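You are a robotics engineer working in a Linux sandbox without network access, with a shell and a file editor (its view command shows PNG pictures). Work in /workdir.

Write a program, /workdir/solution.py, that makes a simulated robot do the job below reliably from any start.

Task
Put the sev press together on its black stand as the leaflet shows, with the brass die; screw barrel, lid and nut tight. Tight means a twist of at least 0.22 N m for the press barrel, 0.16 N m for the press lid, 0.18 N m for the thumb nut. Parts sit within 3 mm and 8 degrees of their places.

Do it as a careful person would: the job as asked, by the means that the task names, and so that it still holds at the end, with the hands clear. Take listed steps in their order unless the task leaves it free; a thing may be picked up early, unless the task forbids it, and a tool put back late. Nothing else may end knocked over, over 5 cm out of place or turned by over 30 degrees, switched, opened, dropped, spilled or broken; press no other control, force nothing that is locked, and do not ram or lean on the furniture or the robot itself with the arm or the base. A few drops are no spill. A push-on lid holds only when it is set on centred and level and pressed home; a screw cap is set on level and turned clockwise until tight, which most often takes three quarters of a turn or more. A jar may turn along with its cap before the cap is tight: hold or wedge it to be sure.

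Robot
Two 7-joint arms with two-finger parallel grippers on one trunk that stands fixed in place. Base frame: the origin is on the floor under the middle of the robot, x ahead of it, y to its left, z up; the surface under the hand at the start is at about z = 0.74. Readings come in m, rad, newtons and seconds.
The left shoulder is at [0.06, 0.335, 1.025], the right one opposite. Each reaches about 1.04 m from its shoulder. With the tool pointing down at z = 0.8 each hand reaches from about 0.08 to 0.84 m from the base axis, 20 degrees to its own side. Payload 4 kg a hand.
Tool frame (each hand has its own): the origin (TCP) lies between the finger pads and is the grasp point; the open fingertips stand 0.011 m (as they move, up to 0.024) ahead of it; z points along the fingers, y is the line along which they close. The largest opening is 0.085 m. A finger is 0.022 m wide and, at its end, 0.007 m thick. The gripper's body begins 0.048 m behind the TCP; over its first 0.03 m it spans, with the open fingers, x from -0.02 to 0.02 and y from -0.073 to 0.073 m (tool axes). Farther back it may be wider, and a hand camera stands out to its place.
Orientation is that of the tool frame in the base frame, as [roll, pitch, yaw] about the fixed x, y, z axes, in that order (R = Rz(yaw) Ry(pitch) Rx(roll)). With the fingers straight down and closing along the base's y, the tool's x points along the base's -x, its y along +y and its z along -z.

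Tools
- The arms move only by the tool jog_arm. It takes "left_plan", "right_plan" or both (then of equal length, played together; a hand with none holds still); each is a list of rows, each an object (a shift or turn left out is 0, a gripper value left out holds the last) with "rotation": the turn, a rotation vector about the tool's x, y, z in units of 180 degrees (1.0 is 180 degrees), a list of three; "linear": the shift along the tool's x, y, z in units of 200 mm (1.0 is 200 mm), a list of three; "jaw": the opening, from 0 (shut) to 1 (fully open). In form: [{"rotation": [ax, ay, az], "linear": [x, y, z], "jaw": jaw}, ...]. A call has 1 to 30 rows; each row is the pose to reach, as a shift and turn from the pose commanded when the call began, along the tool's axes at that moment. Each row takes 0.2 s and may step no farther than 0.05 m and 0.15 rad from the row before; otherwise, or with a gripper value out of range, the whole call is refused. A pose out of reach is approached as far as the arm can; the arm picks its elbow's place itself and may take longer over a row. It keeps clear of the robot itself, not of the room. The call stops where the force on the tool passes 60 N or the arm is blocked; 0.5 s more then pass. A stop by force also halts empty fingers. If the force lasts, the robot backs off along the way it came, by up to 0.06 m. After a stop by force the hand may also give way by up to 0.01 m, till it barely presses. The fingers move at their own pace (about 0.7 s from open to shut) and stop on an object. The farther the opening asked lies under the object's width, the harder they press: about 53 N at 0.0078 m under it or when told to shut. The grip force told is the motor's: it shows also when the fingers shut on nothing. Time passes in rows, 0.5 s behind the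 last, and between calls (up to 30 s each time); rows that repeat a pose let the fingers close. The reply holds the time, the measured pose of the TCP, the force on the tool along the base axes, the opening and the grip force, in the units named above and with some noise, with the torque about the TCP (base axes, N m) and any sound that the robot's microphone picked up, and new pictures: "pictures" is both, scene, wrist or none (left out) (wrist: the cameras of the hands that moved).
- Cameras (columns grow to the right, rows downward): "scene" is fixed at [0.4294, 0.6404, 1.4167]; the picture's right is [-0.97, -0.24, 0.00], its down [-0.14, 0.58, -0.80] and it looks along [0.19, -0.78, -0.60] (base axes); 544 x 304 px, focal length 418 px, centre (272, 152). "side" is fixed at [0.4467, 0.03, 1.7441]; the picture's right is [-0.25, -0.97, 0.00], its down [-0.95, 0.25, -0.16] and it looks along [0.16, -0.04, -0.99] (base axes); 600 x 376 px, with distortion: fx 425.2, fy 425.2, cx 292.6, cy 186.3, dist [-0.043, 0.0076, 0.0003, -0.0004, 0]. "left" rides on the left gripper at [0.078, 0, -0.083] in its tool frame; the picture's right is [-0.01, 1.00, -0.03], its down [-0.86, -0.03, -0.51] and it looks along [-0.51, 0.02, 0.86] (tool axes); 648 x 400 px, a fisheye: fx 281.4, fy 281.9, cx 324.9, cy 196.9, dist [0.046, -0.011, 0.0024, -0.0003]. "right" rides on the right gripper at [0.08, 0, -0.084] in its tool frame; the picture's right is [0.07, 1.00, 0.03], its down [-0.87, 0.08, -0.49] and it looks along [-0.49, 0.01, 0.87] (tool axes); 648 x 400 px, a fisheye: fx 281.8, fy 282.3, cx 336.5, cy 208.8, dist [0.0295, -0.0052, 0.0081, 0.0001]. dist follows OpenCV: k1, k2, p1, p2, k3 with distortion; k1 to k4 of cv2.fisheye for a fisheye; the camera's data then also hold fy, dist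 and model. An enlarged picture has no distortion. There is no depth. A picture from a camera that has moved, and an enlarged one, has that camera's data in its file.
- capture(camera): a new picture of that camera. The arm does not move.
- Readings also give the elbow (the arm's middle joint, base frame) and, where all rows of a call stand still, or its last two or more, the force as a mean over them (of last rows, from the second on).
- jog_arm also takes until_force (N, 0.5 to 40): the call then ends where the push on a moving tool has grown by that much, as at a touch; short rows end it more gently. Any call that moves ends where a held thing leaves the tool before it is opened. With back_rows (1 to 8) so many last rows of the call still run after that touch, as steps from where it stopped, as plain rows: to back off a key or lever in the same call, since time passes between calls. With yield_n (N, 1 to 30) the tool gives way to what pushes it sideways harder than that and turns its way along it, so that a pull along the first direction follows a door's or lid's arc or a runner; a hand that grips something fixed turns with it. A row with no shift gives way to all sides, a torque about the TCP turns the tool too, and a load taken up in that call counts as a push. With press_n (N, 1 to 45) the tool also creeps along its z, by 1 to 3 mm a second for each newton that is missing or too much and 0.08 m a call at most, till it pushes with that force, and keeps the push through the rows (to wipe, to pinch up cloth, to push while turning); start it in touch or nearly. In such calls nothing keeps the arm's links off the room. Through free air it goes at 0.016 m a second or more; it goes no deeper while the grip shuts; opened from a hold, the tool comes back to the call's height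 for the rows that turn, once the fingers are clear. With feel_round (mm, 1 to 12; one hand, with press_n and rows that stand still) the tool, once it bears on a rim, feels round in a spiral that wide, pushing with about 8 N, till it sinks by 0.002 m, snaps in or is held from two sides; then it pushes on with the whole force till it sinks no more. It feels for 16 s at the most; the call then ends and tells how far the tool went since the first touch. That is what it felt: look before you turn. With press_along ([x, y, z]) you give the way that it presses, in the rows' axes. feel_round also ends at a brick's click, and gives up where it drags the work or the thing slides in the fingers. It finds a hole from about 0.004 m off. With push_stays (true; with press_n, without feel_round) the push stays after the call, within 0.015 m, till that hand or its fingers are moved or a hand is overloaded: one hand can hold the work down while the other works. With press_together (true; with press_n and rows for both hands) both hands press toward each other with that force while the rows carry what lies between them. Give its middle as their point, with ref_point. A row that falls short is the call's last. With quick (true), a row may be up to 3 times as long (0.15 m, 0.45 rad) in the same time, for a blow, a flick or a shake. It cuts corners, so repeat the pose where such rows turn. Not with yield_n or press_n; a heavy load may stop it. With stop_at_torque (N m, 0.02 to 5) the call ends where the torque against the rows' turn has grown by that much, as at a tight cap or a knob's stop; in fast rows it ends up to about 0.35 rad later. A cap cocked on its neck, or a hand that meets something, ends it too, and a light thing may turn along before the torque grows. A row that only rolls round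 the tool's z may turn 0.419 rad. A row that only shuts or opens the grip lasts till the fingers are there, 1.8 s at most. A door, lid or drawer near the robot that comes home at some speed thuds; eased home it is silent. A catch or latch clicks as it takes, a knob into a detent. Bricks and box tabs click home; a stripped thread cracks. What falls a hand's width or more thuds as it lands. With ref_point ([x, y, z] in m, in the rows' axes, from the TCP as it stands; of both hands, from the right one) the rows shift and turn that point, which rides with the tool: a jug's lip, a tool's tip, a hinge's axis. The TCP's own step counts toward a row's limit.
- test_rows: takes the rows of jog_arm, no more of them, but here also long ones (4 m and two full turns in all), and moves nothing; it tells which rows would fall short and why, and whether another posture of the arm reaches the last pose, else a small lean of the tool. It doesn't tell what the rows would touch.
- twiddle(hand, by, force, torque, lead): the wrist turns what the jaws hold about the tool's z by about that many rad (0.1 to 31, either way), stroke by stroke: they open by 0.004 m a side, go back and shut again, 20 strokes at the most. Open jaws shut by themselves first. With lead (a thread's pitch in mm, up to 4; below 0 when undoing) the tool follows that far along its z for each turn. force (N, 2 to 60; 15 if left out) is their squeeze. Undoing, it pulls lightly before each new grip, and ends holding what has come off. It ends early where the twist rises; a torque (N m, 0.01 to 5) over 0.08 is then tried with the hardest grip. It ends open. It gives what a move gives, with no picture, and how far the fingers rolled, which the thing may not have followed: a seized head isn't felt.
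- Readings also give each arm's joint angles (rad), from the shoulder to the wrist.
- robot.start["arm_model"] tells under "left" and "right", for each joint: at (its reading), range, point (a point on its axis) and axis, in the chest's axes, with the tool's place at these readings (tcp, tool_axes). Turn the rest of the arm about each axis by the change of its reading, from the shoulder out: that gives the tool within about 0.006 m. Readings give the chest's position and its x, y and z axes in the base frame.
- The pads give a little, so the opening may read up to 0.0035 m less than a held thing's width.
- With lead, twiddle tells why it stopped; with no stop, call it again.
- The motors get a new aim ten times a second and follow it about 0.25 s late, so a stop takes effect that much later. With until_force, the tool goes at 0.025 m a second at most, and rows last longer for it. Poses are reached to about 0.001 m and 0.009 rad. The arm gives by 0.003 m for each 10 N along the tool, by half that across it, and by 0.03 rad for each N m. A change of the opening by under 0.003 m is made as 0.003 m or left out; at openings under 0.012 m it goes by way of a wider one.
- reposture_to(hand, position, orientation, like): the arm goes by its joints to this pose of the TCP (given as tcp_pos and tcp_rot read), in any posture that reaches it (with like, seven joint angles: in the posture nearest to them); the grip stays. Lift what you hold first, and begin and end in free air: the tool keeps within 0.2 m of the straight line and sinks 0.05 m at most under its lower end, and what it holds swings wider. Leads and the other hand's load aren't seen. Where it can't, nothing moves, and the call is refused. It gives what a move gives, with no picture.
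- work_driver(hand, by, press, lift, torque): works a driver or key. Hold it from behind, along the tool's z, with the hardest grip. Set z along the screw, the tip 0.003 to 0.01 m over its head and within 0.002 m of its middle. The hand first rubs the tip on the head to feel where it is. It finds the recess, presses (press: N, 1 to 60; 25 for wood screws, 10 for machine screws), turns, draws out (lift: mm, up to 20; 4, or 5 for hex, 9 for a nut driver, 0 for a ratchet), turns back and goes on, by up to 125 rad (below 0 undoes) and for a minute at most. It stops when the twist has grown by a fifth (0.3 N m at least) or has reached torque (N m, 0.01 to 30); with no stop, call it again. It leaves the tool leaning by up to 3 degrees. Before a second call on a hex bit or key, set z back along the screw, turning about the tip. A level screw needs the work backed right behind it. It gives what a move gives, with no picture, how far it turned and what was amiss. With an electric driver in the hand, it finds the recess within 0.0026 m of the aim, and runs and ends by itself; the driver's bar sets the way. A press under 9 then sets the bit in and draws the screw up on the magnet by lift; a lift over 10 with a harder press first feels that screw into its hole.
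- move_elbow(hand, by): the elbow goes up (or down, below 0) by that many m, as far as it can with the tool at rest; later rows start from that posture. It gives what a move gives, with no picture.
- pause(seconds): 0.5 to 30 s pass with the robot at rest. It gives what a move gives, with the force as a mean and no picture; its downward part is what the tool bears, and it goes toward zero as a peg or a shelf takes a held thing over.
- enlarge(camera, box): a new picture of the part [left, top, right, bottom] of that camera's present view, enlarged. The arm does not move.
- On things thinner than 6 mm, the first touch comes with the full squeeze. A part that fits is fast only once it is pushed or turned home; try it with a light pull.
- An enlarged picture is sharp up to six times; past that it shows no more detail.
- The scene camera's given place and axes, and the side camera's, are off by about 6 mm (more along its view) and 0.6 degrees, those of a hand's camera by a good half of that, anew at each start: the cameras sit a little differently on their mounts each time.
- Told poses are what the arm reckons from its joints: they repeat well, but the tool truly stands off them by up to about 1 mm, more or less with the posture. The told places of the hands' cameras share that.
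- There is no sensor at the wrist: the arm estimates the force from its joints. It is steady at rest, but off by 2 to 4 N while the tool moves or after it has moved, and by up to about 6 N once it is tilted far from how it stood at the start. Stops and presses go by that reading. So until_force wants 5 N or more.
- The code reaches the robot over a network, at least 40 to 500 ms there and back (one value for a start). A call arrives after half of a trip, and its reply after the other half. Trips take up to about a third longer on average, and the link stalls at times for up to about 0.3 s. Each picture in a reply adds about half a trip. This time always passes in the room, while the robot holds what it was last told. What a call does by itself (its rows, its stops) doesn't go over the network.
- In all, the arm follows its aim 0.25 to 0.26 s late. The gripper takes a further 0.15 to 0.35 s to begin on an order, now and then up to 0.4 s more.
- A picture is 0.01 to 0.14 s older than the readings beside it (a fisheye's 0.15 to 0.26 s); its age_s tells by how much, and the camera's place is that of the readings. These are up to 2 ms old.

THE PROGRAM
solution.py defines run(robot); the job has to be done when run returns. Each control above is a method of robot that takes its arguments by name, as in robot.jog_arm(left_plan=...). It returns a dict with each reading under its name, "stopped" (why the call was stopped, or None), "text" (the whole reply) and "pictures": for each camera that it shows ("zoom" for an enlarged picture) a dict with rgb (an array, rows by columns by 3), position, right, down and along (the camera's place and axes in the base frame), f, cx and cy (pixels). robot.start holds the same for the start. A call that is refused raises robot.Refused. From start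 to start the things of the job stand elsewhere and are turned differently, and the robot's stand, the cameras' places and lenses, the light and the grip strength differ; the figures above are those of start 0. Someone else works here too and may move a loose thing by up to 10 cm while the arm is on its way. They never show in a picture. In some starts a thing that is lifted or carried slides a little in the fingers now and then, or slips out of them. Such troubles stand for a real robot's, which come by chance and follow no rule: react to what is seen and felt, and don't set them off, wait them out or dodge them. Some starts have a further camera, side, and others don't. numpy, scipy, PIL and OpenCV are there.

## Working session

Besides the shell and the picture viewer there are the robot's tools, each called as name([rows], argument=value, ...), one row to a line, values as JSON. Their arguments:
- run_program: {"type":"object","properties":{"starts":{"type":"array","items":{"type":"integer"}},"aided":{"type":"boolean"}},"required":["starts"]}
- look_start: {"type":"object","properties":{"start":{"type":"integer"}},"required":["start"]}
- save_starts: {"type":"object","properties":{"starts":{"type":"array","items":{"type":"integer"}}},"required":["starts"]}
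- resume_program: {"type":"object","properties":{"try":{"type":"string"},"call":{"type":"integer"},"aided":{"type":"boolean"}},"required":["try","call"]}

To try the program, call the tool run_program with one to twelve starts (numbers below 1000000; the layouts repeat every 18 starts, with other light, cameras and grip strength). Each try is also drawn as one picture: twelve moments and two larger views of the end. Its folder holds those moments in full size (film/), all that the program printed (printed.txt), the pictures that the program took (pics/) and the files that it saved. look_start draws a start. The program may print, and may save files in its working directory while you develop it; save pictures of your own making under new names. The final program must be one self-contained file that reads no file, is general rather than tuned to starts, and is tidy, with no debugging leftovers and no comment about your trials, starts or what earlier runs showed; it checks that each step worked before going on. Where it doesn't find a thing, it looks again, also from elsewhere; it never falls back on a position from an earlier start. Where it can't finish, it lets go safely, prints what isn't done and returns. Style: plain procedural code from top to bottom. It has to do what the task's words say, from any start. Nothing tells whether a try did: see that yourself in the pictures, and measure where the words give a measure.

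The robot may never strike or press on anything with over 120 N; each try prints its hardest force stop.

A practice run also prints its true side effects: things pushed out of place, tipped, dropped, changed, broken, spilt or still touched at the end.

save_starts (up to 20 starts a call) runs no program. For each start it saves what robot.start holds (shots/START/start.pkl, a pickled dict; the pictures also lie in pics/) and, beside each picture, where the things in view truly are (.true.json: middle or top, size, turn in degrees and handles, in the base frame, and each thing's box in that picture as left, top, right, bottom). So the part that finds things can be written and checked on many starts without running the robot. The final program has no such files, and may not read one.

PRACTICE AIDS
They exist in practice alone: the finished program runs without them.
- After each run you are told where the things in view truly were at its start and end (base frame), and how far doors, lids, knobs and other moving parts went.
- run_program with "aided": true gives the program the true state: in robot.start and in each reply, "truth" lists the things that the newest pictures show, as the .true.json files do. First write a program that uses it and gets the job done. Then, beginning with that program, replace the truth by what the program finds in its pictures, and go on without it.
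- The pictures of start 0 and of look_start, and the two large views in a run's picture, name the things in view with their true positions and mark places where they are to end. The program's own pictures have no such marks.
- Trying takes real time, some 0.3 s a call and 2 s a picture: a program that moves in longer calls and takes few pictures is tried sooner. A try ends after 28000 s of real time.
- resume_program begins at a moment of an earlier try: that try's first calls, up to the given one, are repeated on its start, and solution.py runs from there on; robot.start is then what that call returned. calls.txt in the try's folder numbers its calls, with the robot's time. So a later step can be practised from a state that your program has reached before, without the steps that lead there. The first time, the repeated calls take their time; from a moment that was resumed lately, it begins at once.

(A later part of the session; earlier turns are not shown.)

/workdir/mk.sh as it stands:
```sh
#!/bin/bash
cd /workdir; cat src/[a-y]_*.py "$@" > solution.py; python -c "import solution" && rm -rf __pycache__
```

```bash
cd /workdir && cat src/i_job.py src/a_motion.py
```

```text
# ---------------------------------------------------------------- the job

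PATIENCE = 4500   # seconds, after which a mishap ends the work


def measure_up(shift):
    """Finds the stand, and with its neck how each camera really sits. Tells whether that worked."""
    found = find_stand(survey(shift))
    if not found:
        return False
    neck, S.long_side = found
    S.middle = neck[1]
    pad_views = {hand: close_view(hand, tool(hand)[0], 0.062) for hand in HANDS}
    fits = {}
    for hand in HANDS:
        park(OTHER[hand])
        views = []
        for swing, lean, distance, ahead in ((-1.5, 0.3, 0.26, 0), (-0.7, 0.7, 0.26, -0.03), (0, 0.5, 0.33, 0),
                                             (0, 0.1, 0.25, 0), (0.7, 0.7, 0.26, -0.03), (1.5, 0.3, 0.26, 0)):
            heading = bearing(hand, neck) + swing
            travel(hand, viewpoint(hand, neck + UP * distance + toward(heading) * ahead, heading, lean))
            views.append(close_view(hand, neck, 0.042))
        fits[hand] = fit_mount(pad_views[hand], views, neck)
        if not fits[hand]:
            return False
        note("mount", hand, fits[hand][0] * 1000, fits[hand][1])
    S.mount = {hand: fit[0] for hand, fit in fits.items()}
    S.axis = {hand: fit[1] - UP * NECK for hand, fit in fits.items()}
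    S.stand = np.mean(list(S.axis.values()), 0)
    S.table = S.stand[2]
    return True


def shift_aside(part):
    """Moves a part to a free spot, and turns it toward its usual stance."""
    way = plan(part, False) if lies_well(part) else None
    if way:
        take(way[0], part, way[1])
    set_down(way[0] if way else snatch(part))


def take_stock():
    """Tells the press's nut from others like it, and notes the parts that the growing press would hem in."""
    views = look_round(SURVEY_SHIFTS[0])
    found = {name: candidates(views, name, LOOKS[name][1][0]) for name in PARTS}
    kit = np.mean([S.stand] + [parts[0].place for name, parts in found.items() if parts and name != "nut"], 0)
    nuts = sorted((nut for nut in found["nut"] if nut.merit > 0.55 * found["nut"][0].merit),
                  key=lambda nut: np.linalg.norm(nut.place - kit))
    note("stock", *[np.array([part.merit for part in parts[:2]]).round(2) for parts in found.values()], *[nut.place for nut in nuts])
    while nuts and nuts[0].merit < PARTS["nut"].sure and inspect(nuts[0]).score < PARTS["nut"].sure:
        del nuts[0]
    found["nut"], S.nut, S.decoys["nut"] = nuts, nuts[0].place if nuts else kit, [nut.place for nut in nuts[1:]]
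    for name in ("lid", "buffer", "handle", "nut"):
        for part in found[name][:1]:
            map_room(list(PARTS)[:list(PARTS).index(name)], part)
            if off_plate(part.place) < 0.1 and not any(cost < 1.8 and -0.01 < pose[4] < 0.8
                                                       for cost, _, pose in grasps(part)):
                S.hemmed.append(name)
    note("hemmed", S.hemmed)


def let_go():
    """Sets down whatever a hand still holds, and takes both out of the way."""
    for hand in list(S.holds):
        with suppress(Trouble, S.robot.Refused):
            set_down(hand)
    S.holds.clear()
    for hand in sorted(HANDS, key=lambda hand: -tool(hand)[0][2]):
        if gap_of(hand) < FULL_GAP - 0.005:
            grip(hand, gap_of(hand) + 0.022)
        for _ in range(3):
            with suppress(Trouble, S.robot.Refused):
                S.aim[hand] = tool(hand)
                park(hand, afresh=True)
                break
        else:
            straighten(hand)


def set_on(hand, part, grasp, heading):
    """Takes a part and sets it on the press. Returns it as it sits there."""
    name = part.name
    take(hand, part, grasp)
    slide_on(hand, heading)
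    if name == "handle":
        turn_along_stand(hand)
        S.handle = pose_of(hand)[3]
    release(hand, open_gap(name))
    map_room(S.built + [name], part)
    part = eased_on_press(hand, name)
    if not part:
        raise Trouble(f"the {name} did not stay on the press")
    return part


def fetch(name, disturbed):
    """Finds a part and brings it to the press. Returns the hand, and the part as it sits there."""
    for _ in range(5):
        part = find(name)
        way = plan(part, True) if lies_well(part) and (stands(part) or name == "barrel") else None
        if way:
            break
        shift_aside(part)
    else:
        raise Trouble(f"the {name} won't lie so that it can be set on")
    hand, grasp, end = way
    for last in S.built[-1:] * disturbed:
        if last not in TIGHT and not any(seated(which, on_press(which, last), PARTS[last].rest)
                                         for which in (hand, OTHER[hand])):
            S.built.pop()
            raise Trouble(f"the {last} has been knocked out of its place")
        park(OTHER[hand])
    return hand, set_on(hand, part, grasp, end[3])


def set_anew(hand, part):
    """Lifts a part that has caught on the press, and sets it on again."""
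    if part.name == "ring":   # a grip on a ring that hangs askew is good only for taking it off
        part.floor = S.table + PARTS["ring"].entry
        set_down(snatch(part))
        raise Trouble("the ring hung askew over the die")
    headings = bearing(hand, S.stand) + OFF_BEARING
    if part.name == "handle":
        headings = outward(hand, S.stand, S.handle + np.array([0, np.pi]))
    grasp = min((grasp_pose(part, heading, PARTS[part.name].lean) for heading in headings),
                key=lambda pose: strain(hand, shifted(pose, UP * (PARTS[part.name].entry + HOVER - part.height))))
    return set_on(hand, part, grasp, grasp[3])


def tighten(hand, part):
    """Screws a part tight. Returns it as it sits then."""
    name = part.name
    park(hand)
    if name == "nut":
        steady_handle(OTHER[hand])
    screw(hand, part)
    if name == "nut":
        let_go()
    part = on_press(hand, name)
    if not seated(hand, part, PARTS[name].home):
        raise Trouble(f"the {name} is not screwed home")
    if name == "nut" and abs(np.sin(S.handle - S.long_side)) > 0.08:
        raise Trouble("the handle does not lie along the stand")
    return part


def fit_part(name, disturbed):
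    """Fits a part. After a mishap, it may be on the press already."""
    part = None
    if disturbed:
        hand = HANDS[S.mishaps % 2]
        map_room(S.built + [name])
        part = eased_on_press(hand, name)
    if not part:
        hand, part = fetch(name, disturbed)
    if not seated(hand, part, PARTS[name].rest):
        part = set_anew(hand, part)
    if not seated(hand, part, PARTS[name].rest):
        raise Trouble(f"the {name} does not sit in its place")
    S.fitted = tighten(hand, part) if name in TIGHT else part
    S.built.append(name)


def assemble(disturbed=False):
    """Moves the hemmed parts out, then fits all in their order. After a mishap it takes up the work again."""
    while len(S.built) < len(PARTS):
        try:
            if S.hemmed:
                shift_aside(find(S.hemmed.pop()))
            else:
                fit_part(list(PARTS)[len(S.built)], disturbed)
                disturbed = False
        except (Trouble, S.robot.Refused) as trouble:
            note("TROUBLE", trouble)
            S.mishaps += 1
            if S.mishaps > 16 or S.read["t"] > PATIENCE:
                raise
            print(f"{trouble}; trying again")
            let_go()
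            disturbed = True


def run(robot):
    begin(robot)
    try:
        for hand in HANDS:
            straighten(hand)
        if not any(measure_up(shift) for shift in SURVEY_SHIFTS):
            raise Lost("the stand is nowhere to be seen")
        take_stock()
        assemble()
        how = "but " + "; ".join(S.doubts) if S.doubts else "with barrel, lid and nut tight"
        print(f"The press is together, {how}.")
    except (Lost, Trouble, robot.Refused) as reason:
        print(f"Not done: {', '.join(name for name in PARTS if name not in S.built)} ({reason}).")
    let_go()
"""Puts the sev press together on its stand, working from the pictures of the two hand cameras."""
from contextlib import suppress
from itertools import product
from types import SimpleNamespace

import cv2
import numpy as np
from scipy import ndimage
from scipy.optimize import least_squares
from scipy.spatial import cKDTree
from scipy.spatial.transform import Rotation

UP = np.array([0.0, 0.0, 1.0])
LEVEL = np.eye(3)
QUARTER = np.pi / 2
HANDS = ("left", "right")
OTHER = {"left": "right", "right": "left"}
SIDE = {"left": 1.0, "right": -1.0}
FULL_GAP = 0.085
UPPER_ARM, FOREARM = 0.42, 0.315
WRIST_BACK = 0.31      # from the TCP back to the wrist joint
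ARM_REACH = 0.722      # from the shoulder to the wrist joint, with a reserve
ARM_FOLDED = 0.4       # with the wrist joint nearer than this, the elbow swings out

S = SimpleNamespace()  # the robot, its last readings and all that has been found out so far


class Trouble(Exception):
    """A step did not go as planned, and may be tried again."""


class Lost(Exception):
    """The job can't go on."""


# ---------------------------------------------------------------- poses and moves
# A pose is [x, y, z, heading, lean, roll]. The camera stands on the side of the heading, and the
# fingers swing toward that side by the lean. With no roll they close along a level line.

def wrap(angle):
    return (angle + np.pi) % (2 * np.pi) - np.pi


def toward(heading):
    return np.array([np.cos(heading), np.sin(heading), 0.0])


def spin(angle):
    return Rotation.from_rotvec(UP * angle).as_matrix()


def tilted(angle):
    return Rotation.from_rotvec([0, angle, 0]).as_matrix()


def axes(heading, lean, roll=0.0):
    return Rotation.from_euler("ZXY", [heading, roll, -lean]).as_matrix() * [1, -1, -1]


def apart(one, other):
    return np.hypot(one[0] - other[0], one[1] - other[1])


def shifted(pose, by):
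    return np.r_[pose[:3] + by, pose[3:]]


def swung(pose, centre, angle):
    """A pose turned about the upright line through a centre."""
    return np.r_[centre + spin(angle) @ (pose[:3] - centre), pose[3] + angle, pose[4:]]


def bearing(hand, point):
    return np.arctan2(point[1] - S.shoulder[hand][1], point[0] - S.shoulder[hand][0])


def outward(hand, point, heading):
    """A heading, counted so that the wrist never turns through its stop."""
    return bearing(hand, point) + wrap(heading - bearing(hand, point))


def tool(hand):
    """The measured place and axes of a tool."""
    turn = Rotation.from_euler("xyz", S.read[hand + "_tcp_rot"])
    return np.array(S.read[hand + "_tcp_pos"]), turn.as_matrix()


def pose_of(hand):
    """The pose that a hand was last sent to."""
    place, turn = S.aim[hand]
    heading, roll, back = Rotation.from_matrix(turn * [1, -1, -1]).as_euler("ZXY")
    return np.r_[place, outward(hand, place, heading), -back, roll]


def call(name, **arguments):
    reply = getattr(S.robot, name)(**arguments)
    if "left_tcp_pos" in reply:
        S.read = reply
    return reply


def steps(start, poses, step=0.045, turn=0.14):
    """Cuts the way through some poses into pieces that are short enough for rows."""
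    out = []
    for pose in poses:
        change = pose - start
        angle = np.linalg.norm(change[3:]) * (1 + max(abs(start[5]), abs(pose[5])) / 2)
        count = int(max(np.linalg.norm(change[:3]) / step, angle / turn) - 1e-6) + 1
        out += [start + change * (k + 1) / count for k in range(count)]
        start = pose
    return out


def rows_for(hand, poses, gap=None):
    place, turn = S.aim[hand]
    rows = []
    for pose in poses:
        rotation = Rotation.from_matrix(turn.T @ axes(*pose[3:])).as_rotvec()
        rows.append({"linear": (turn.T @ (pose[:3] - place) / 0.2).tolist(), "rotation": (rotation / np.pi).tolist()})
        if gap is not None:
            rows[-1]["jaw"] = float(np.clip(gap / FULL_GAP, 0, 1))
    return rows


def arm_at(hand, joints):
    """For some joint angles: the tool's place and axes, and a point on each joint's axis and its direction."""
    model, shift, turn, points, lines = S.arms[hand], S.chest, LEVEL, [], []
    swings = Rotation.from_rotvec((joints - model["at"])[:, None] * model["axis"]).as_matrix()
    for point, line, swing in zip(model["point"], model["axis"], swings):
        points.append(shift + turn @ point)
        lines.append(turn @ line)
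        shift, turn = points[-1] - turn @ swing @ point, turn @ swing
    return shift + turn @ model["tcp"], turn @ np.transpose(model["tool_axes"]), np.array(points), np.array(lines)


def off_walls(points):
    return np.minimum(points[..., 1] - S.walls[0], S.walls[1] - points[..., 1])


def safe_rows(hand, poses):
    """How many poses an arm can go through before its elbow nears a wall, its joints moving no more than they must."""
    joints, (low, high) = np.array(S.read[hand + "_joint angles"]), np.transpose(S.arms[hand]["range"])
    low, high = np.minimum(low + 0.15, joints), np.maximum(high - 0.15, joints)
    least = min(off_walls(arm_at(hand, joints)[2][3]) - 0.002, 0.085)
    for count, pose in enumerate(poses):
        for share in (3, 2, 1, 1):
            place, turn, points, lines = arm_at(hand, joints)
            miss = np.r_[pose[:3] - place, Rotation.from_matrix(axes(*pose[3:]) @ turn.T).as_rotvec()]
            effect = np.hstack([np.cross(lines, place - points), lines])
            joints += effect @ np.linalg.solve(effect.T @ effect + 1e-4 * np.eye(6), miss / share)
        swerve = min(0.6 * abs(joints - np.clip(joints, low, high)).max(), 0.11)   # to spare a joint its stop
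        if off_walls(points[3]) - swerve < least:
            return count
    return np.inf


def raise_elbow(hand):
    with suppress(S.robot.Refused):
        call("move_elbow", hand=hand, by=0.3)


def play(ways, gap=None, **options):
    """Plays lists of row poses, one for each hand that moves, and ends at the first stop."""
    count, last = max(len(way) for way in ways.values()), 0
    while last < count:
        first, last = last, min(last + 30, count)
        for hand, way in ways.items():
            if safe_rows(hand, way[first:first + 3]) < 3:
                note("   >> elbow guard", hand, np.array(S.read[hand + "_elbow"]), S.walls)
                raise_elbow(hand)
            last = min(last, first + safe_rows(hand, way[first:last]))
            if last == first:
                raise Trouble(f"the {hand} elbow would come too near a wall")
        parts = {hand: [way[min(k, len(way) - 1)] for k in range(first, last)] for hand, way in ways.items()}
        plans = {hand + "_plan": rows_for(hand, part, gap) for hand, part in parts.items()}
        reply = call("jog_arm", **plans, **{**options, **({"pictures": "none"} if last < count else {})})
        for hand, part in parts.items():
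            S.aim[hand] = (part[-1][:3], axes(*part[-1][3:]))
            if reply["stopped"] or "press_n" in options or f"{hand} hand out of reach" in reply["text"]:
                S.aim[hand] = tool(hand)
        if "left the tool" in str(reply["stopped"]):
            S.holds.clear()
            raise Trouble("a part has slipped out of the fingers")
        if reply["stopped"]:
            break
    return reply


def move(hand, *poses, gap=None, step=0.045, turn=0.14, **options):
    return play({hand: steps(pose_of(hand), poses, step, turn)}, gap, **options)


def can_follow(hand, poses):
    chosen = [poses[k] for k in np.unique(np.linspace(0, len(poses) - 1, 30).astype(int))]
    try:
        text = call("test_rows", **{hand + "_plan": rows_for(hand, chosen)})["text"]
    except S.robot.Refused:
        return False
    note("test", text[:150])
    return "every row is in reach" in text and safe_rows(hand, poses) >= len(poses)


def gap_of(hand):
    return S.read[hand + "_finger_gap"]


def force_of(hand):
    return S.read[hand + "_grip_force"]


def grip(hand, gap):
    call("jog_arm", **{hand + "_plan": [{"jaw": float(np.clip(gap / FULL_GAP, 0, 1))}]})
    return gap_of(hand)


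def stretch(hand, pose):
    """How far the wrist joint is from the shoulder."""
    return np.linalg.norm(pose[:3] - axes(*pose[3:])[:, 2] * WRIST_BACK - S.shoulder[hand])


def strain(hand, pose):
    """How awkward a pose is for an arm with its elbow up; infinite where it can't be had."""
    turn = axes(*pose[3:])
    wrist = pose[:3] - turn[:, 2] * WRIST_BACK
    length = stretch(hand, pose)
    if not ARM_FOLDED - 0.07 < length <= ARM_REACH:
        return np.inf
    slope = (np.arcsin((wrist - S.shoulder[hand])[2] / length)
             - np.arccos((length ** 2 + FOREARM ** 2 - UPPER_ARM ** 2) / (2 * length * FOREARM)))
    forearm = (toward(bearing(hand, wrist)) * np.cos(slope) + UP * np.sin(slope)) @ turn
    bend, roll = np.arccos(forearm[2]), np.arctan2(forearm[1], forearm[0])
    if bend > 1.9 or abs(roll) > 2.7:
        return np.inf
    return 15 * max(length - 0.69, ARM_FOLDED + 0.02 - length, 0) + 3 * max(0.35 - bend, 0) + 0.12 * roll ** 2


def within_reach(hand, pose):
    """The pose, shifted toward the shoulder or away from it as far as needed."""
    pose = pose.copy()
    for _ in range(20):
        length = stretch(hand, pose)
        excess = length - np.clip(length, ARM_FOLDED - 0.07, ARM_REACH)
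        if excess == 0:
            break
        pose[:3] -= (excess + 0.0005 * np.sign(excess)) * toward(bearing(hand, pose))
    return pose


def begin(robot):
    S.robot, S.read = robot, robot.start
    S.chest, S.arms = np.array(robot.start["chest position"]), robot.start["arm_model"]
    S.shoulder = {hand: S.chest + S.arms[hand]["point"][1] for hand in HANDS}
    S.aim = {hand: tool(hand) for hand in HANDS}
    S.mount = {hand: np.zeros(6) for hand in HANDS}
    S.wide, S.table_tone, S.axis, S.lying, S.holds = {}, {}, {}, {}, {}
    S.built, S.tried, S.missed, S.stuck, S.hemmed, S.doubts = [], [], [], [], [], []
    S.decoys = {name: [] for name in PARTS}
    S.mishaps = 0
    S.handle = 0.0
    S.table = 0.74
    S.middle = 0.1
    S.walls = GRID[0, [0, -1], 1]
    S.room = np.ones((*GRID.shape[:2], 1))


def rest_pose(hand):
    return np.array([0.46, S.middle + SIDE[hand] * 0.29, 1.06, 0, 0.3, 0])


def straighten(hand):
    """Brings an arm to rest by its joints, with the elbow up and a little inward."""
    pose, side = rest_pose(hand), SIDE[hand]
    for swivel in (1.2, 1.1, 1.3, 0.8, 0.4):
        with suppress(S.robot.Refused):
            call("reposture_to", hand=hand, position=pose[:3].tolist(),
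                 orientation=Rotation.from_matrix(axes(*pose[3:])).as_euler("xyz").tolist(),
                 like=[-swivel * side, 0.2, -swivel * side, 1.8, 0.2 * side, 1.05, 0])
            S.aim[hand] = (pose[:3], axes(*pose[3:]))
            note("straighten", hand, swivel, S.read[hand + "_elbow"])
            return


def elbow_out(hand):
    """How far an elbow has swung outward from the upright plane through the shoulder and the wrist."""
    place, turn = tool(hand)
    out = toward(bearing(hand, place - turn[:, 2] * WRIST_BACK) + SIDE[hand] * QUARTER)
    return (S.read[hand + "_elbow"] - S.shoulder[hand]) @ out
```

```bash
cd /workdir && ls runs | tail -25 && cat tools/twists.py && python tools/twists.py 044 | cut -c1-260 && cat exp/nut.py && cat mk.sh
```

```text
041_start126
041_start127
041_start130
042_start200
042_start201
042_start202
042_start203
042_start204
042_start205
042_start206
042_start207
042_start208
042_start209
043_start203
043_start207
044_start210
044_start211
044_start212
044_start213
044_start214
044_start215
044_start216
044_start217
044_start221
044_start225
import sys,glob,re,numpy as np
for d in sorted(sum((glob.glob(f'/workdir/runs/{r}_*') for r in sys.argv[1:]),[])):
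    part=None; runs=[]
    for l in open(d+'/log.txt'):
        w=l.split()
        if len(w)>4 and w[3]=='=====': part=w[4]
        if len(w)>4 and w[3]=='plan' and w[5]=='True': hand=w[6]
        if len(w)>4 and w[3]=='stroke':
            if w[4][0]=='[': runs.append([part,hand[0]+' '+' '.join(w[5:]),[]])
            else: runs[-1][2].append((float(w[4]),float(w[6]),float(w[7])))
    s=d[-12:]
    for p,st,v in runs:
        if not v: continue
        v=np.array(v); s+=' | %s %.0f F%.0f T%.2f'%(p[0],v[-1,0],v[-1,2],np.median(v[-3:,1]))
        if p=='nut': s+=' run %.2f %.2f sd %.2f %s'%(np.mean(v[:len(v)//2,1]),np.mean(v[len(v)//2:-4,1]),np.std(v[:-4,1]),st)
    print(s)
044_start210 | b 24 F31 T0.94 | l 20 F41 T0.98 | n 42 F43 T0.45 run -0.01 0.03 sd 0.08 r 1.65 0.25 0.65]
044_start211 | b 20 F32 T0.88 | l 20 F42 T0.59 | n 43 F30 T0.44 run -0.00 0.01 sd 0.05 r 1.6 0.2 0.65]
044_start212 | b 22 F44 T0.80 | l 20 F43 T1.32 | n 45 F41 T0.23 run 0.03 0.08 sd 0.09 l -0.16 -1.76 0.65]
044_start213 | b 20 F22 T0.47 | l 36 F22 T0.18 | n 43 F22 T0.26 run 0.01 0.02 sd 0.06 l -0.12 -1.72 0.65]
044_start214 | b 20 F38 T0.79 | l 18 F34 T0.64 | n 43 F35 T0.42 run 0.05 0.03 sd 0.05 r 1.8 0.2 0.65]
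044_start215 | b 20 F33 T0.69 | l 20 F37 T0.55 | n 49 F32 T0.19 run 0.01 0.13 sd 0.13 l -0.12 -1.92 0.5]
044_start216 | b 38 F49 T0.19 | l 20 F30 T0.35 | n 60 F49 T0.13 run 0.02 0.07 sd 0.07 l -0.36 -1.36 0.5]
044_start217 | b 20 F29 T0.44 | l 20 F34 T1.14 | n 42 F28 T0.36 run 0.03 0.03 sd 0.03 r 1.58 0.18 0.65]
044_start221 | b 22 F45 T0.32 | l 20 F49 T0.64 | n 42 F37 T0.29 run 0.02 0.04 sd 0.08 r 1.47 0.27 0.5]
044_start225 | b 24 F36 T0.28 | l 26 F36 T0.01 | l 6 F30 T0.51 | n 61 F89 T-0.02 run 0.04 0.08 sd 0.07 l -0.22 -1.82 0.5] | n 6 F36 T0.31 run 0.15 nan sd nan l -0.22 -1.62 0.5]

_slide_on=slide_on; _ASK=[1]
def slide_on(hand,heading):
    hold=S.holds[hand]
    if hold.name=='ring' and _ASK:
        _ASK.pop(); a=S.read['t']*7; off=toward(a)*(.005+.005*(a%1))
        travel(hand,upright_at(hold,S.axis[hand]+UP*.12+off,heading)); lower(hand,.026); note('ASKEW',off*1000); return
    _slide_on(hand,heading)
_screw=screw
def screw(hand,part):
    if part.name!='nut': return _screw(hand,part)
    name, kind, axis, other = part.name, PARTS[part.name], S.axis[hand], OTHER[hand]
    part.place = axis + UP * (kind.rest if part.height > kind.rest - 0.003 else max(part.height, kind.home))
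    part.turn = LEVEL
    first, last, lean = best_stroke(hand, part)
    part = reach_for(hand, part, grasp_pose(part, (first + last) / 2, lean))
    part.place[2] = axis[2] + kind.home - 0.0012
    lead=kind.pitch/(2*np.pi); st=SimpleNamespace(turned=0,squeeze=.004)
    def pose_at(heading): return shifted(grasp_pose(part, heading, lean), UP * lead * (heading - last))
    def wrench(): return np.array([[S.read[w+"_torque"][2], np.cross(tool(w)[0] - part.place, S.read[w + "_ft_force"])[2]] for w in (hand,other)]).ravel()
    def stroke(tag,force,rows=17,look=True,**k):
        play({hand: [pose_at(pose[3]) for pose in steps(pose_of(hand), [pose_at(first)] * 2)]})
        grip(hand, kind.width - (.012 if force>60 else st.squeeze))
        if force<=60: st.squeeze=np.clip(st.squeeze*force/max(force_of(hand),3),.002,.012)
        play({hand: [pose_at(heading) for heading in np.linspace(first, last, rows+1)[1:]]},**k)
        st.turned+=first-last; w=wrench(); F=force_of(hand); g=gap_of(hand)
        if look: call('pause',seconds=1); w2=wrench()
        grip(hand, kind.width + 0.011)
        if look:
            call('pause',seconds=1); w0=wrench(); close_view(hand,part.place,.07)
            note('EXP',tag,round(st.turned),F,g,(w-w0).round(2),(w2-w0).round(2),*[_TRUTH.get(n,{}).get('yaw') for n in('nut','plunger','handle','washer')],_TRUTH.get('nut',{}).get('foot_top_z'),_TRUTH.get('handle',{}).get('tilt'))
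    while st.turned<33: stroke('run',22,look=False)
    while st.turned<47: stroke('run',22)
    grip(other,.026)
    for _ in range(5): stroke('loose',22)
    for _ in range(3): stroke('quick',22,6,quick=True)
    for _ in range(2): stroke('slow',22,60)
    for _ in range(2): stroke('same',22)
    st.squeeze=min(st.squeeze*35/22,.012)
    for _ in range(3): stroke('35',35)
    for _ in range(2): stroke('max',99)
    release(hand, open_gap(name))
#!/bin/bash
cd /workdir; cat src/[a-y]_*.py "$@" > solution.py; python -c "import solution" && rm -rf __pycache__
numpy/_core/fromnumeric.py:3860: RuntimeWarning: Mean of empty slice.
  return _methods._mean(a, axis=axis, dtype=dtype,
numpy/_core/_methods.py:144: RuntimeWarning: invalid value encountered in scalar divide
  ret = ret.dtype.type(ret / rcount)
numpy/_core/_methods.py:222: RuntimeWarning: Degrees of freedom <= 0 for slice
  ret = _var(a, axis=axis, dtype=dtype, out=out, ddof=ddof,
numpy/_core/_methods.py:180: RuntimeWarning: invalid value encountered in divide
  arrmean = um.true_divide(arrmean, div, out=arrmean,
numpy/_core/_methods.py:214: RuntimeWarning: invalid value encountered in scalar divide
  ret = ret.dtype.type(ret / rcount)
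```

```bash
cd /workdir && for s in 213 215 216 225; do echo == $s; grep -E " (twist|=====|TROUBLE) " runs/044_start$s/log.txt | awk '{ if ($4=="twist") printf "%.2f ", $5; else if ($5=="barrel"||$5=="lid"||$5=="nut"||$4=="TROUBLE") printf "\n[%s %s %s] %s %s: ", $1,$2,$3,$4,$5 }'; echo; done; ls runs/044_start216; cat exp/log.py; sed -n 1,60p src/f_parts.py
```

```text
== 213

[c132 v63 t318] ===== barrel: 
[c280 v99 t670] ===== lid: 
[c543 v170 t1230] ===== nut: 
== 215

[c136 v63 t283] ===== barrel: 
[c201 v80 t432] TROUBLE the: 
[c206 v80 t449] ===== barrel: 
[c312 v102 t662] ===== lid: 
[c545 v173 t1060] ===== nut: 
== 216

[c132 v63 t266] ===== barrel: 
[c314 v99 t651] ===== lid: 
[c331 v110 t681] TROUBLE the: 
[c336 v110 t699] ===== lid: 
[c582 v185 t1092] ===== nut: 
== 225

[c135 v63 t322] ===== barrel: 
[c297 v99 t706] ===== lid: 
[c403 v117 t965] TROUBLE the: 
[c408 v117 t981] ===== lid: 
[c580 v175 t1310] ===== nut: 
[c791 v193 t1830] TROUBLE the: 
[c797 v193 t1848] ===== nut: 
calls.txt
film
film.png
log.txt
moves.pkl
pics
printed.txt
solution.py
state.pkl
views.pkl


import pickle,time,traceback,os
_T0=time.time(); _N=[0,0]; _TRUTH={}; _ELB=[0,-99]; _STK=[]
_NM={'fine sev die':'die','sealing ring':'ring','press barrel':'barrel','press plunger':'plunger','press lid':'lid','rubber buffer':'buffer','press handle':'handle','steel washer':'washer','thumb nut':'nut'}
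def _f(x):
    if isinstance(x,np.ndarray): return '['+' '.join('%.4g'%round(float(v),4 if abs(x).max()<1.2 else 2) for v in x.ravel())+']'
    if isinstance(x,(float,np.floating)): return '%.4g'%round(float(x),4)
    return str(x)
def note(*a):
    if a[0]=='stroke' and len(a)>3: _STK[:]=a; return
    if a[0]=='twist': a=_STK[:3]+[a[1]]+_STK[4:]
    if str(a[0])=='test' and 'every row' in a[1]: return
    with open('log.txt','a') as f: f.write('c%d v%d t%d '%(_N[0],_N[1]-1,S.read['t'])+' '.join(map(_f,a))+'\n')
_call,_make_view,_run,_fit_part=call,make_view,run,fit_part
def call(name,**k):
    b={h:S.read[h+'_joint angles'] for h in HANDS}
    r=_call(name,**k); _N[0]+=1
    if name in('jog_arm','move_elbow','test_rows'):
        with open('moves.pkl','ab') as f: pickle.dump((_N[0],name,k,b,dict(S.aim),{x:r[x] for x in r if x not in('pictures','truth','arm_model')}),f)
    if 'truth' in r:
        _TRUTH.clear(); _TRUTH.update({_NM[t['name']]:t for t in r['truth'] or [] if t['name'] in _NM})
    if name in('jog_arm','reposture_to'):
        extra=[l[:110] for l in r['text'].split('\n') if l and not l.startswith(('left_','right_','chest','t:','left joints','right joints','stops so far','hardest')) and 'as much as was asked' not in l and 'torque grew' not in l and 'pics/' not in l and 'picture' not in l[:12]]
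        if extra: note('   >>',extra)
        if S.axis and S.middle-r['right_elbow'][1]>.52 and _N[0]>_ELB[1]+40: note('   ELBOW',S.middle-r['right_elbow'][1],r['right_elbow']); _ELB[1]=_N[0]
    return r
def make_view(hand,picture,held_at,gap):
    c=dict(picture); c['rgb']=cv2.imencode('.png',np.asarray(picture['rgb']),[cv2.IMWRITE_PNG_COMPRESSION,1])[1]
    c.update(hand=hand,tool=held_at,gap=gap,mount=S.mount[hand],call=_N[0],tag=[f.name for f in traceback.extract_stack()[-6:-1]],truth=dict(_TRUTH),built=list(S.built),hold=S.holds.get(hand),axis=dict(S.axis))
    with open('views.pkl','ab') as f: pickle.dump(c,f)
    _N[1]+=1
    n=list(PARTS)[min(len(S.built),8)]
    if n in _TRUTH and 'survey' not in c['tag'] and S.axis:
        t=(n,_TRUTH[n]['centre'],_TRUTH[n]['tilt'],_TRUTH[n]['yaw'])
        if t!=_ELB[0]: note('   true',*t)
        _ELB[0]=t
    return _make_view(hand,picture,held_at,gap)
def debug_look(hand,text):
    note('  dbg',text); close_view(hand,tool(hand)[0]+tool(hand)[1][:,2]*0.02,0.045)
def fit_part(name,d):
    note('=====',name,'real',round(time.time()-_T0),'cpu',round(time.process_time()))
    with open('state.pkl','ab') as f: pickle.dump((name,_N[0],{k:v for k,v in vars(S).items() if k in('shoulder','aim','mount','axis','built','decoys','table_tone','handle','table','stand','long_side','middle','fitted','chest','arms','walls','nut')}),f)
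    if name==globals().get('_UNTIL'): raise Lost('dev end')
    _fit_part(name,d)
def run(robot):
    try: _run(robot)
    except Exception: print(traceback.format_exc()[-900:]); note('CRASH',traceback.format_exc())
    note('end real',round(time.time()-_T0),'cpu',round(time.process_time()))
_call2=call
def call(name,**k):
    if time.time()-_T0>globals().get('_LIMIT',8000): raise RuntimeError('dev time limit')
    return _call2(name,**k)


# ---------------------------------------------------------------- finding the parts

def brass(view):
    _, red, yellow = cv2.split(view.colour)
    return ramp(yellow - abs(red), 0.03, 0.2)


def reddish(view):
    _, red, yellow = cv2.split(view.colour)
    return ramp(red - 0.6 * abs(yellow), 0.04, 0.14)


def grey(view):
    light, red, yellow = cv2.split(view.colour)
    return ramp(light, -0.8, -0.5) * ramp(np.hypot(red, np.maximum(yellow, -0.5 * yellow)), 0.22, 0.11)


def plain(view):
    return grey(view) * ramp(view.colour[..., 0], -0.6, -0.3) * (1 - view.bare)


# For each part: its colour, and the ways it may rest, the usual one first. Such a stance is the
# tilt about the part's y, the height of its middle, and its size seen from above along x and y.
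ON_REST = (0, 0.015, 0.024, 0.024)
LOOKS = {
    "die": (brass, [(0, 0.0055, 0.045, 0.045), (np.pi, 0.0055, 0.045, 0.045), (QUARTER, 0.0225, 0.014, 0.045)]),
    "ring": (reddish, [(0, 0.004, 0.056, 0.056)]),
    "barrel": (plain, [(1.625, 0.0283, 0.125, 0.056), (0, 0.0595, 0.062, 0.062)]),
    "plunger": (plain, [(0, 0.078, 0.044, 0.044), (1.69, 0.0133, 0.16, 0.018)]),
    "lid": (brass, [(0, 0.009, 0.059, 0.059), (np.pi, 0.009, 0.059, 0.059), (QUARTER, 0.0294, 0.02, 0.059)]),
    "buffer": (black, [(0, 0.007, 0.026, 0.026), (QUARTER, 0.0129, 0.016, 0.026)]),
    "handle": (reddish, [(0, 0.009, 0.024, 0.122), (QUARTER, 0.011, 0.02, 0.122)]),
    "washer": (grey, [ON_REST, (0, 0.001, 0.024, 0.024)]),
    "nut": (brass, [(0, 0.006, 0.028, 0.028), (QUARTER, 0.0137, 0.014, 0.028)]),
}
ALL_ROUND = np.linspace(0, 2 * np.pi, 29, endpoint=False)
HALF_ROUND = np.arange(0, np.pi, 0.03)


def middle_of(part):
    return part.place + part.turn[:, 2] * height_of(part.name) / 2


def span_of(name):
    return max(LOOKS[name][1][0][2:])


def margin_of(name):
    """How much to show round a part in a close view. Seen too closely, the nut's knurl drowns its outline."""
    return 0.036 if name == "nut" else 0.016


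def twist_of(turn):
    return np.arctan2(-turn[0, 1], turn[1, 1])


def off_part(part):
    return outside(GRID - middle_of(part), part.stance[2:], twist_of(part.turn))
```

```bash
cd /workdir && sed -n 1,167p src/c_shapes.py | head -120
```

```text
# ---------------------------------------------------------------- shapes, and fitting them to pictures
# Round things are given by their section: (radius, height above the foot) in mm.

SECTIONS = {
    "neck": [(18.9, 0), (26.2, 3.2)],
    "die": [(0, 0), (22.5, 0), (22.5, 11), (19.8, 11), (19.8, 2), (0, 2)],
    "ring": [(23.4, 0), (26.7, 0), (26.7, 8), (23.4, 8)],
    "barrel": [(28, 0), (30.4, -0.4), (30.4, 20.8), (25.4, 24.8), (25.4, 118.6), (22.5, 118.2), (22.5, 19), (28, 19)],
    "plunger": [(0, 0), (21.6, 0), (21.6, 10.5), (5.9, 10.5), (5.9, 125), (4, 126), (4, 154), (3, 156), (0, 156)],
    "stud": [(0, 143), (4, 143), (4, 154.5), (3, 156), (0, 156)],
    "lid": [(26, 0), (29.4, 0), (29.4, 18), (6.7, 18), (6.7, 14), (26, 14)],
    "buffer": [(6.6, 0.5), (12.9, 0.4), (12.9, 13.6), (6.6, 13.5)],
    "washer": [(4.7, 0), (11.9, 0), (11.9, 2), (4.7, 2)],
    "nut": [(5, 0.2), (13.8, 0.6), (13.8, 11.4), (5, 11.8)],
}
# Other things are given by chains of straight edges, in mm. The pads are in the tool's frame.
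CHAINS = {
    "handle": [[(11, 60, 14), (-11, 60, 14), (-11, -60, 14), (11, -60, 14), (11, 60, 14)],
               [(4.7, 4.7, 18), (-4.7, 4.7, 18), (-4.7, -4.7, 18), (4.7, -4.7, 18), (4.7, 4.7, 18)]],
    "handle on edge": [[(7, 60, 0), (7, 60, 18), (7, -60, 18), (7, -60, 0), (7, 60, 0)]],
    "rest": [[(20, 20, 3), (-20, 20, 3), (-20, -20, 3), (20, -20, 3), (20, 20, 3)],
             [(12, 3.8, 14), (17.6, 3.8, 14), (17.6, -3.8, 14), (12, -3.8, 14)],
             [(-12, 3.8, 14), (-17.6, 3.8, 14), (-17.6, -3.8, 14), (-12, -3.8, 14)]],
    "plate": [[(54, 69, 8), (-54, 69, 8), (-54, -69, 8), (54, -69, 8), (54, 69, 8)]],
    "pads": [np.multiply(chain, [1, side, 1]) for side in (1, -1) for chain in (
        [(11, 42.6, -26.2), (11, 49.4, -26.2), (11, 49.4, 11)], [(9.8, 42.6, 9.4), (9.8, 49.4, 9.4)],
        [(11, 42.6, 11), (-11, 42.6, 11), (-11, 42.6, -26.2)])],
}
NECK = 0.079   # from the table up to the ledge in the neck
LOOSE = [0.004, 0.004, 0.004, 0.001, 0.001, 0.05]


def height_of(name):
    return max(corner[-1] for corner in SECTIONS.get(name) or CHAINS[name][-1]) / 1000


def outline(name, eye):
    """Points on those edges of a thing that show from the eye, and the edges' directions (its own frame)."""
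    points, directions = [], []
    chains = CHAINS.get(name, [])
    if name == "handle" and abs(eye[0]) > 1.2 * abs(eye[2]):
        chains = np.multiply(CHAINS["handle on edge"], [np.sign(eye[0]), 1, 1])
    for chain in chains:
        for start, end in zip(np.array(chain[:-1]) / 1000, np.array(chain[1:]) / 1000):
            share = np.linspace(0.15, 0.85, 10 + int(np.linalg.norm(end - start) / 0.005))[:, None]
            points.append(start + share * (end - start))
            directions.append((end - start) / np.linalg.norm(end - start) + 0 * share)
    if points:
        return np.vstack(points), np.vstack(directions)
    section, off_axis = np.array(SECTIONS[name]) / 1000, np.hypot(*eye[:2])
    for (radius, height), (next_radius, next_height) in zip(section, np.roll(section, -1, 0)):
        if radius == 0:
            continue
        angle = np.linspace(0, 2 * np.pi, 24 + int(radius * 1200), endpoint=False)
        points.append(np.column_stack([radius * np.cos(angle), radius * np.sin(angle), height + 0 * angle]))
        directions.append(np.column_stack([-np.sin(angle), np.cos(angle), 0 * angle]))
        if radius == next_radius and next_height > height + 0.01 and off_axis > max(2 * radius, 0.3 * abs(eye[2])):
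            for sign in (1, -1):
                side = toward(np.arctan2(eye[1], eye[0]) + sign * np.arccos(radius / off_axis))
                heights = np.arange(height + 0.002, next_height - 0.001, 0.003)[:, None]
                points.append(radius * side + heights * UP)
                directions.append(UP + 0 * heights)
    points, directions = np.vstack(points), np.vstack(directions)
    solid = cv2.fillPoly(np.zeros((900, 200), np.uint8), [np.round(section * 5000 + [0, 50]).astype(np.int32)], 255)
    rays = (eye - points) / np.linalg.norm(eye - points, axis=1)[:, None]
    ways = points[:, None] + rays[:, None] * np.arange(0.001, 0.12, 0.001)[:, None]
    cells = np.dstack([np.hypot(ways[..., 0], ways[..., 1]), ways[..., 2]]) * 5000 + [0, 50]
    shown = read_at(cv2.erode(solid, None), cells).max(1) < 128
    return points[shown], directions[shown]


def outline_in(view, name, place, turn):
    """A thing's outline in a view: points in its own frame, their pixels, and the edges' normals there."""
    own, directions = outline(name, turn.T @ (view.eye - place))
    pixels = project(view, place + own @ turn.T)
    along = project(view, place + (own + directions * 1e-4) @ turn.T) - pixels
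    normals = along[:, ::-1] * [1, -1] / (np.linalg.norm(along, axis=1)[:, None] + 1e-12)
    clear = read_at(view.clear, pixels[None])[0] > 0.5
    return own[clear], pixels[clear], normals[clear]


def edge_scores(view, name, place, turn, shifts, blur=0.0):
    """How well a thing's outline lies on the edges of a view (0 to 1), for each of some shifts."""
    own, _, normals = outline_in(view, name, place, turn)
    if len(own) < 12:
        return np.zeros(len(shifts))
    size = round(blur * view.lens["f"] / np.linalg.norm(place - view.eye))
    if size not in view.edges:
        crest = view.slope / (cv2.dilate(view.slope, disc(2)) + 1e-9)
        view.edges[size] = cv2.GaussianBlur(view.edges[0] * crest[..., None] ** 2, (0, 0), size)
    seen = read_at(view.edges[size], project(view, place + own @ turn.T + np.asarray(shifts)[:, None]))
    doubled = np.column_stack([normals[:, 0] ** 2 - normals[:, 1] ** 2, 2 * normals[:, 0] * normals[:, 1]])
    return (seen * doubled).sum(2).mean(1)


def level_shifts(reach, spacing):
    ticks = np.arange(-round(reach / spacing), round(reach / spacing) + 1) * spacing
    return np.array([[x, y, 0] for x in ticks for y in ticks if np.hypot(x, y) <= reach * 1.01])


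def nearest_edges(view, name, place, turn, window):
    """For each point of an outline, the strongest edge close by: point, pixel, normal and weight (1/px)."""
    own, pixels, normals = outline_in(view, name, place, turn)
    if not len(own):
        return own, pixels, normals, np.zeros(0)
    per_metre = view.lens["f"] / np.linalg.norm(place + own @ turn.T - view.eye, axis=1)
    share = np.linspace(-1, 1, 41)
    probes = pixels[:, None] + normals[:, None] * (np.maximum(window * per_metre, 1.5)[:, None] * share)[..., None]
    across = read_at(view.du, probes) * normals[:, None, :1] + read_at(view.dv, probes) * normals[:, None, 1:]
    strength = np.linalg.norm(across, axis=2) * TONE_STEP / view.grain
    peaks = (strength == ndimage.maximum_filter1d(strength, 3, axis=1)) & (abs(share) < 1)
    merit = peaks * strength / (strength + 8) * np.exp(-share ** 2)
    rows, best = np.arange(len(own)), merit.argmax(1)
    weights = np.clip((strength * peaks)[rows, best] / 6 - 0.3, 0, 1)
    return own, probes[rows, best], normals, weights / np.maximum(per_metre * window / 4, 0.3)


def score_of(views, name, place, turn):
```

```bash
cd /workdir && cat > tools/tw2.sh <<'EOF'
#!/bin/bash
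for d in "$@"; do echo == $d; grep -E " (stroke|=====|TROUBLE) " /workdir/runs/$d/log.txt | awk '{ if ($4=="stroke" && substr($5,1,1)=="[") printf "\n  (%s %s %s %s) ", $1,$5,$6,$7; else if ($4=="stroke") printf "%.2f/%d ", $7,$8; else if ($5=="barrel"||$5=="lid"||$5=="nut"||$4=="TROUBLE") printf "\n[%s] %s %s: ", $1,$4,$5 }'; echo; done
EOF
chmod +x tools/tw2.sh; tools/tw2.sh 044_start213 044_start215 044_start216 044_start225; sed -n 1,40p src/g_plan.py
```

```text
== 044_start213

[c132] ===== barrel: 
  (c179 [-2.27 0.48 -1.52) 0.08/21 0.03/21 0.06/21 0.07/21 0.15/22 0.16/21 0.02/22 0.31/21 0.61/21 0.47/21 
[c280] ===== lid: 
  (c325 [-2.28 0.48 -1.52) 0.02/21 0.07/21 0.06/21 0.08/22 -0.00/22 0.16/22 -0.02/21 0.24/21 0.16/22 0.18/21 0.09/22 0.09/22 0.20/21 0.10/21 0.32/21 0.03/21 0.25/21 0.18/21 
[c543] ===== nut: 
  (c593 [-1.39 -0.12 -1.72) -0.04/20 0.00/21 0.02/22 -0.02/21 0.08/21 0.02/22 0.05/22 0.05/21 -0.04/21 -0.06/21 0.05/21 0.01/21 0.06/21 -0.07/22 0.09/22 0.02/22 -0.05/21 0.04/21 0.14/22 0.05/21 -0.06/21 -0.04/21 0.10/21 0.20/21 0.27/21 0.26/21 0.26/22 
== 044_start215

[c136] ===== barrel: 
  (c194 [-2.22 0.68 -1.32) 
[c201] TROUBLE the: 
[c206] ===== barrel: 
  (c213 [-2.09 1.66 -0.34) -0.03/36 -0.06/34 -0.15/35 -0.01/29 0.07/36 0.23/36 -0.11/35 0.77/37 0.69/36 0.68/33 
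[c312] ===== lid: 
  (c356 [-2.24 0.68 -1.32) -0.02/35 0.04/35 -0.05/35 -0.07/35 -0.01/35 -0.06/35 -0.03/29 0.70/39 0.55/37 0.53/36 
[c545] ===== nut: 
  (c599 [-1.62 -0.12 -1.92) -0.03/38 -0.03/28 0.00/36 -0.03/34 0.14/36 -0.06/39 -0.17/34 0.20/35 0.06/29 -0.10/35 0.10/39 0.08/38 -0.04/28 -0.01/39 0.02/34 0.10/30 0.11/45 0.10/28 0.06/35 0.09/40 0.08/33 0.34/36 0.45/32 0.19/34 0.19/32 0.18/32 0.23/31 
== 044_start216

[c132] ===== barrel: 
  (c176 [-2.2 0.44 -1.56) 0.02/18 -0.01/42 -0.08/27 0.01/38 -0.19/28 0.06/27 -0.05/42 0.28/27 -0.11/38 -0.02/34 0.12/38 -0.21/28 -0.15/42 0.08/49 0.23/48 0.13/48 0.27/48 0.15/48 0.19/48 
[c314] ===== lid: 
[c331] TROUBLE the: 
[c336] ===== lid: 
  (c393 [-2.27 1.41 -0.59) 0.12/20 0.01/38 0.04/33 -0.01/33 -0.06/33 -0.02/38 -0.03/27 0.47/34 0.35/33 0.31/29 
[c582] ===== nut: 
  (c637 [-1.01 -0.36 -1.36) -0.01/18 0.02/38 0.02/33 0.02/38 -0.01/28 0.03/38 0.02/38 0.02/34 0.01/34 0.07/34 0.02/38 0.01/29 0.03/38 0.01/29 -0.04/39 0.02/38 0.01/35 0.02/38 0.04/29 0.03/38 0.03/29 0.03/42 0.07/29 0.03/38 -0.00/28 0.03/39 -0.01/38 0.01/34 0.08/34 0.05/38 0.02/28 0.03/37 0.07/34 0.02/38 0.03/29 0.03/39 -0.01/38 0.31/27 0.35/27 0.19/38 0.13/34 0.15/38 0.06/28 -0.11/48 -0.01/39 -0.03/30 0.05/43 0.01/30 0.08/48 -0.01/47 0.03/48 0.16/48 0.08/48 -0.07/48 0.12/48 0.07/49 0.12/49 0.13/48 0.02/47 0.18/49 
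== 044_start225

[c135] ===== barrel: 
  (c184 [-2.25 0.58 -1.42) -0.02/30 -0.07/35 0.05/35 0.10/27 -0.04/35 -0.01/35 0.20/27 -0.01/35 0.29/41 0.41/43 0.21/35 0.28/35 
[c297] ===== lid: 
  (c341 [-2.26 0.58 -1.42) -0.11/30 -0.00/37 0.08/36 0.14/30 0.10/26 0.07/36 -0.05/35 0.42/27 -0.00/37 -0.20/36 -0.01/37 0.01/28 0.12/35 
[c403] TROUBLE the: 
[c408] ===== lid: 
  (c415 [-2.3 1.56 -0.44) 0.45/30 0.79/43 0.51/29 
[c580] ===== nut: 
  (c631 [-1.34 -0.22 -1.82) 0.02/29 -0.01/35 0.01/36 0.10/35 0.02/36 0.06/35 0.03/35 0.07/33 -0.09/34 0.01/36 0.11/34 0.15/35 0.07/36 0.05/34 0.02/35 0.05/34 -0.05/35 -0.00/34 0.04/35 -0.04/35 -0.01/36 0.12/33 -0.07/35 0.08/39 0.11/36 0.18/35 0.07/36 0.17/36 0.19/36 0.14/34 0.16/36 0.10/90 -0.04/89 -0.00/89 -0.02/89 -0.02/89 -0.04/89 0.06/89 
[c791] TROUBLE the: 
[c797] ===== nut: 
  (c814 [-1.41 -0.22 -1.62) -0.02/28 0.31/38 0.31/37 0.27/36 


# ---------------------------------------------------------------- choosing grips

def kind_of(width, squeeze, corner, entry, rest, home, pitch, lean, sure, guide):
    sizes = dict(width=width, squeeze=squeeze, corner=corner, entry=entry, rest=rest, home=home, pitch=pitch)
    return SimpleNamespace(**{key: value / 1000 for key, value in sizes.items()}, lean=lean, sure=sure, guide=guide)


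# In the leaflet's order. In mm: the width in the grip, the squeeze, the height of the pads' lowest
# corner over the part's foot; the foot's height over the table where the part meets the press, where
# it comes to rest and where it is home; the thread's pitch. Then the best lean, the score of a fit
# that can be trusted, and the thing by which the part is aimed.
PARTS = {
    "die": kind_of(45, 3.5, 4.5, 82, 79, 79, 0, 0.3, 0.55, "neck"),
    "ring": kind_of(6, 3.5, 3, 90, 82, 82, 0, 0, 0.6, "die"),
    "barrel": kind_of(51, 8, 80, 90, 78, 71, 3, 0.45, 0.4, None),
    "plunger": kind_of(12, 7, 106, 190, 90, 90, 0, 0.55, 0.45, "barrel"),
    "lid": kind_of(59, 6, 3, 246, 185, 178, 3, 0.55, 0.55, "stud"),
    "buffer": kind_of(25.6, 2.5, 2, 246, 196, 196, 0, 0.45, 0.58, "stud"),
    "handle": kind_of(22, 6, 2.5, 246, 215, 215, 0, 0.6, 0.55, "stud"),
    "washer": kind_of(24, 4, -5, 246, 233, 233, 0, 0.45, 0.7, "stud"),
    "nut": kind_of(28, 6, 3, 246, 242.5, 235, 1.25, 0.5, 0.57, "stud"),
}
OFF_CENTRE = {"ring": 0.0237}   # the soft ring is held by its wall
LET_FALL = {"ring": 0.005, "washer": 0.006}   # the fingers keep these from going all the way down
EITHER_WAY_UP = ("ring", "buffer", "handle", "washer", "nut")
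OFF_BEARING = np.arange(-2.4, 2.41, 0.2)
HOVER = 0.03
NUDGES = [toward(2.4 * k) * (0.001 + 0.00015 * k) for k in range(9)]


def open_gap(name):
    return PARTS[name].width + (0.018 if name in ("ring", "barrel", "plunger") else 0.01)


def stands(part):
    return part.turn[2, 2] > 0.7
```

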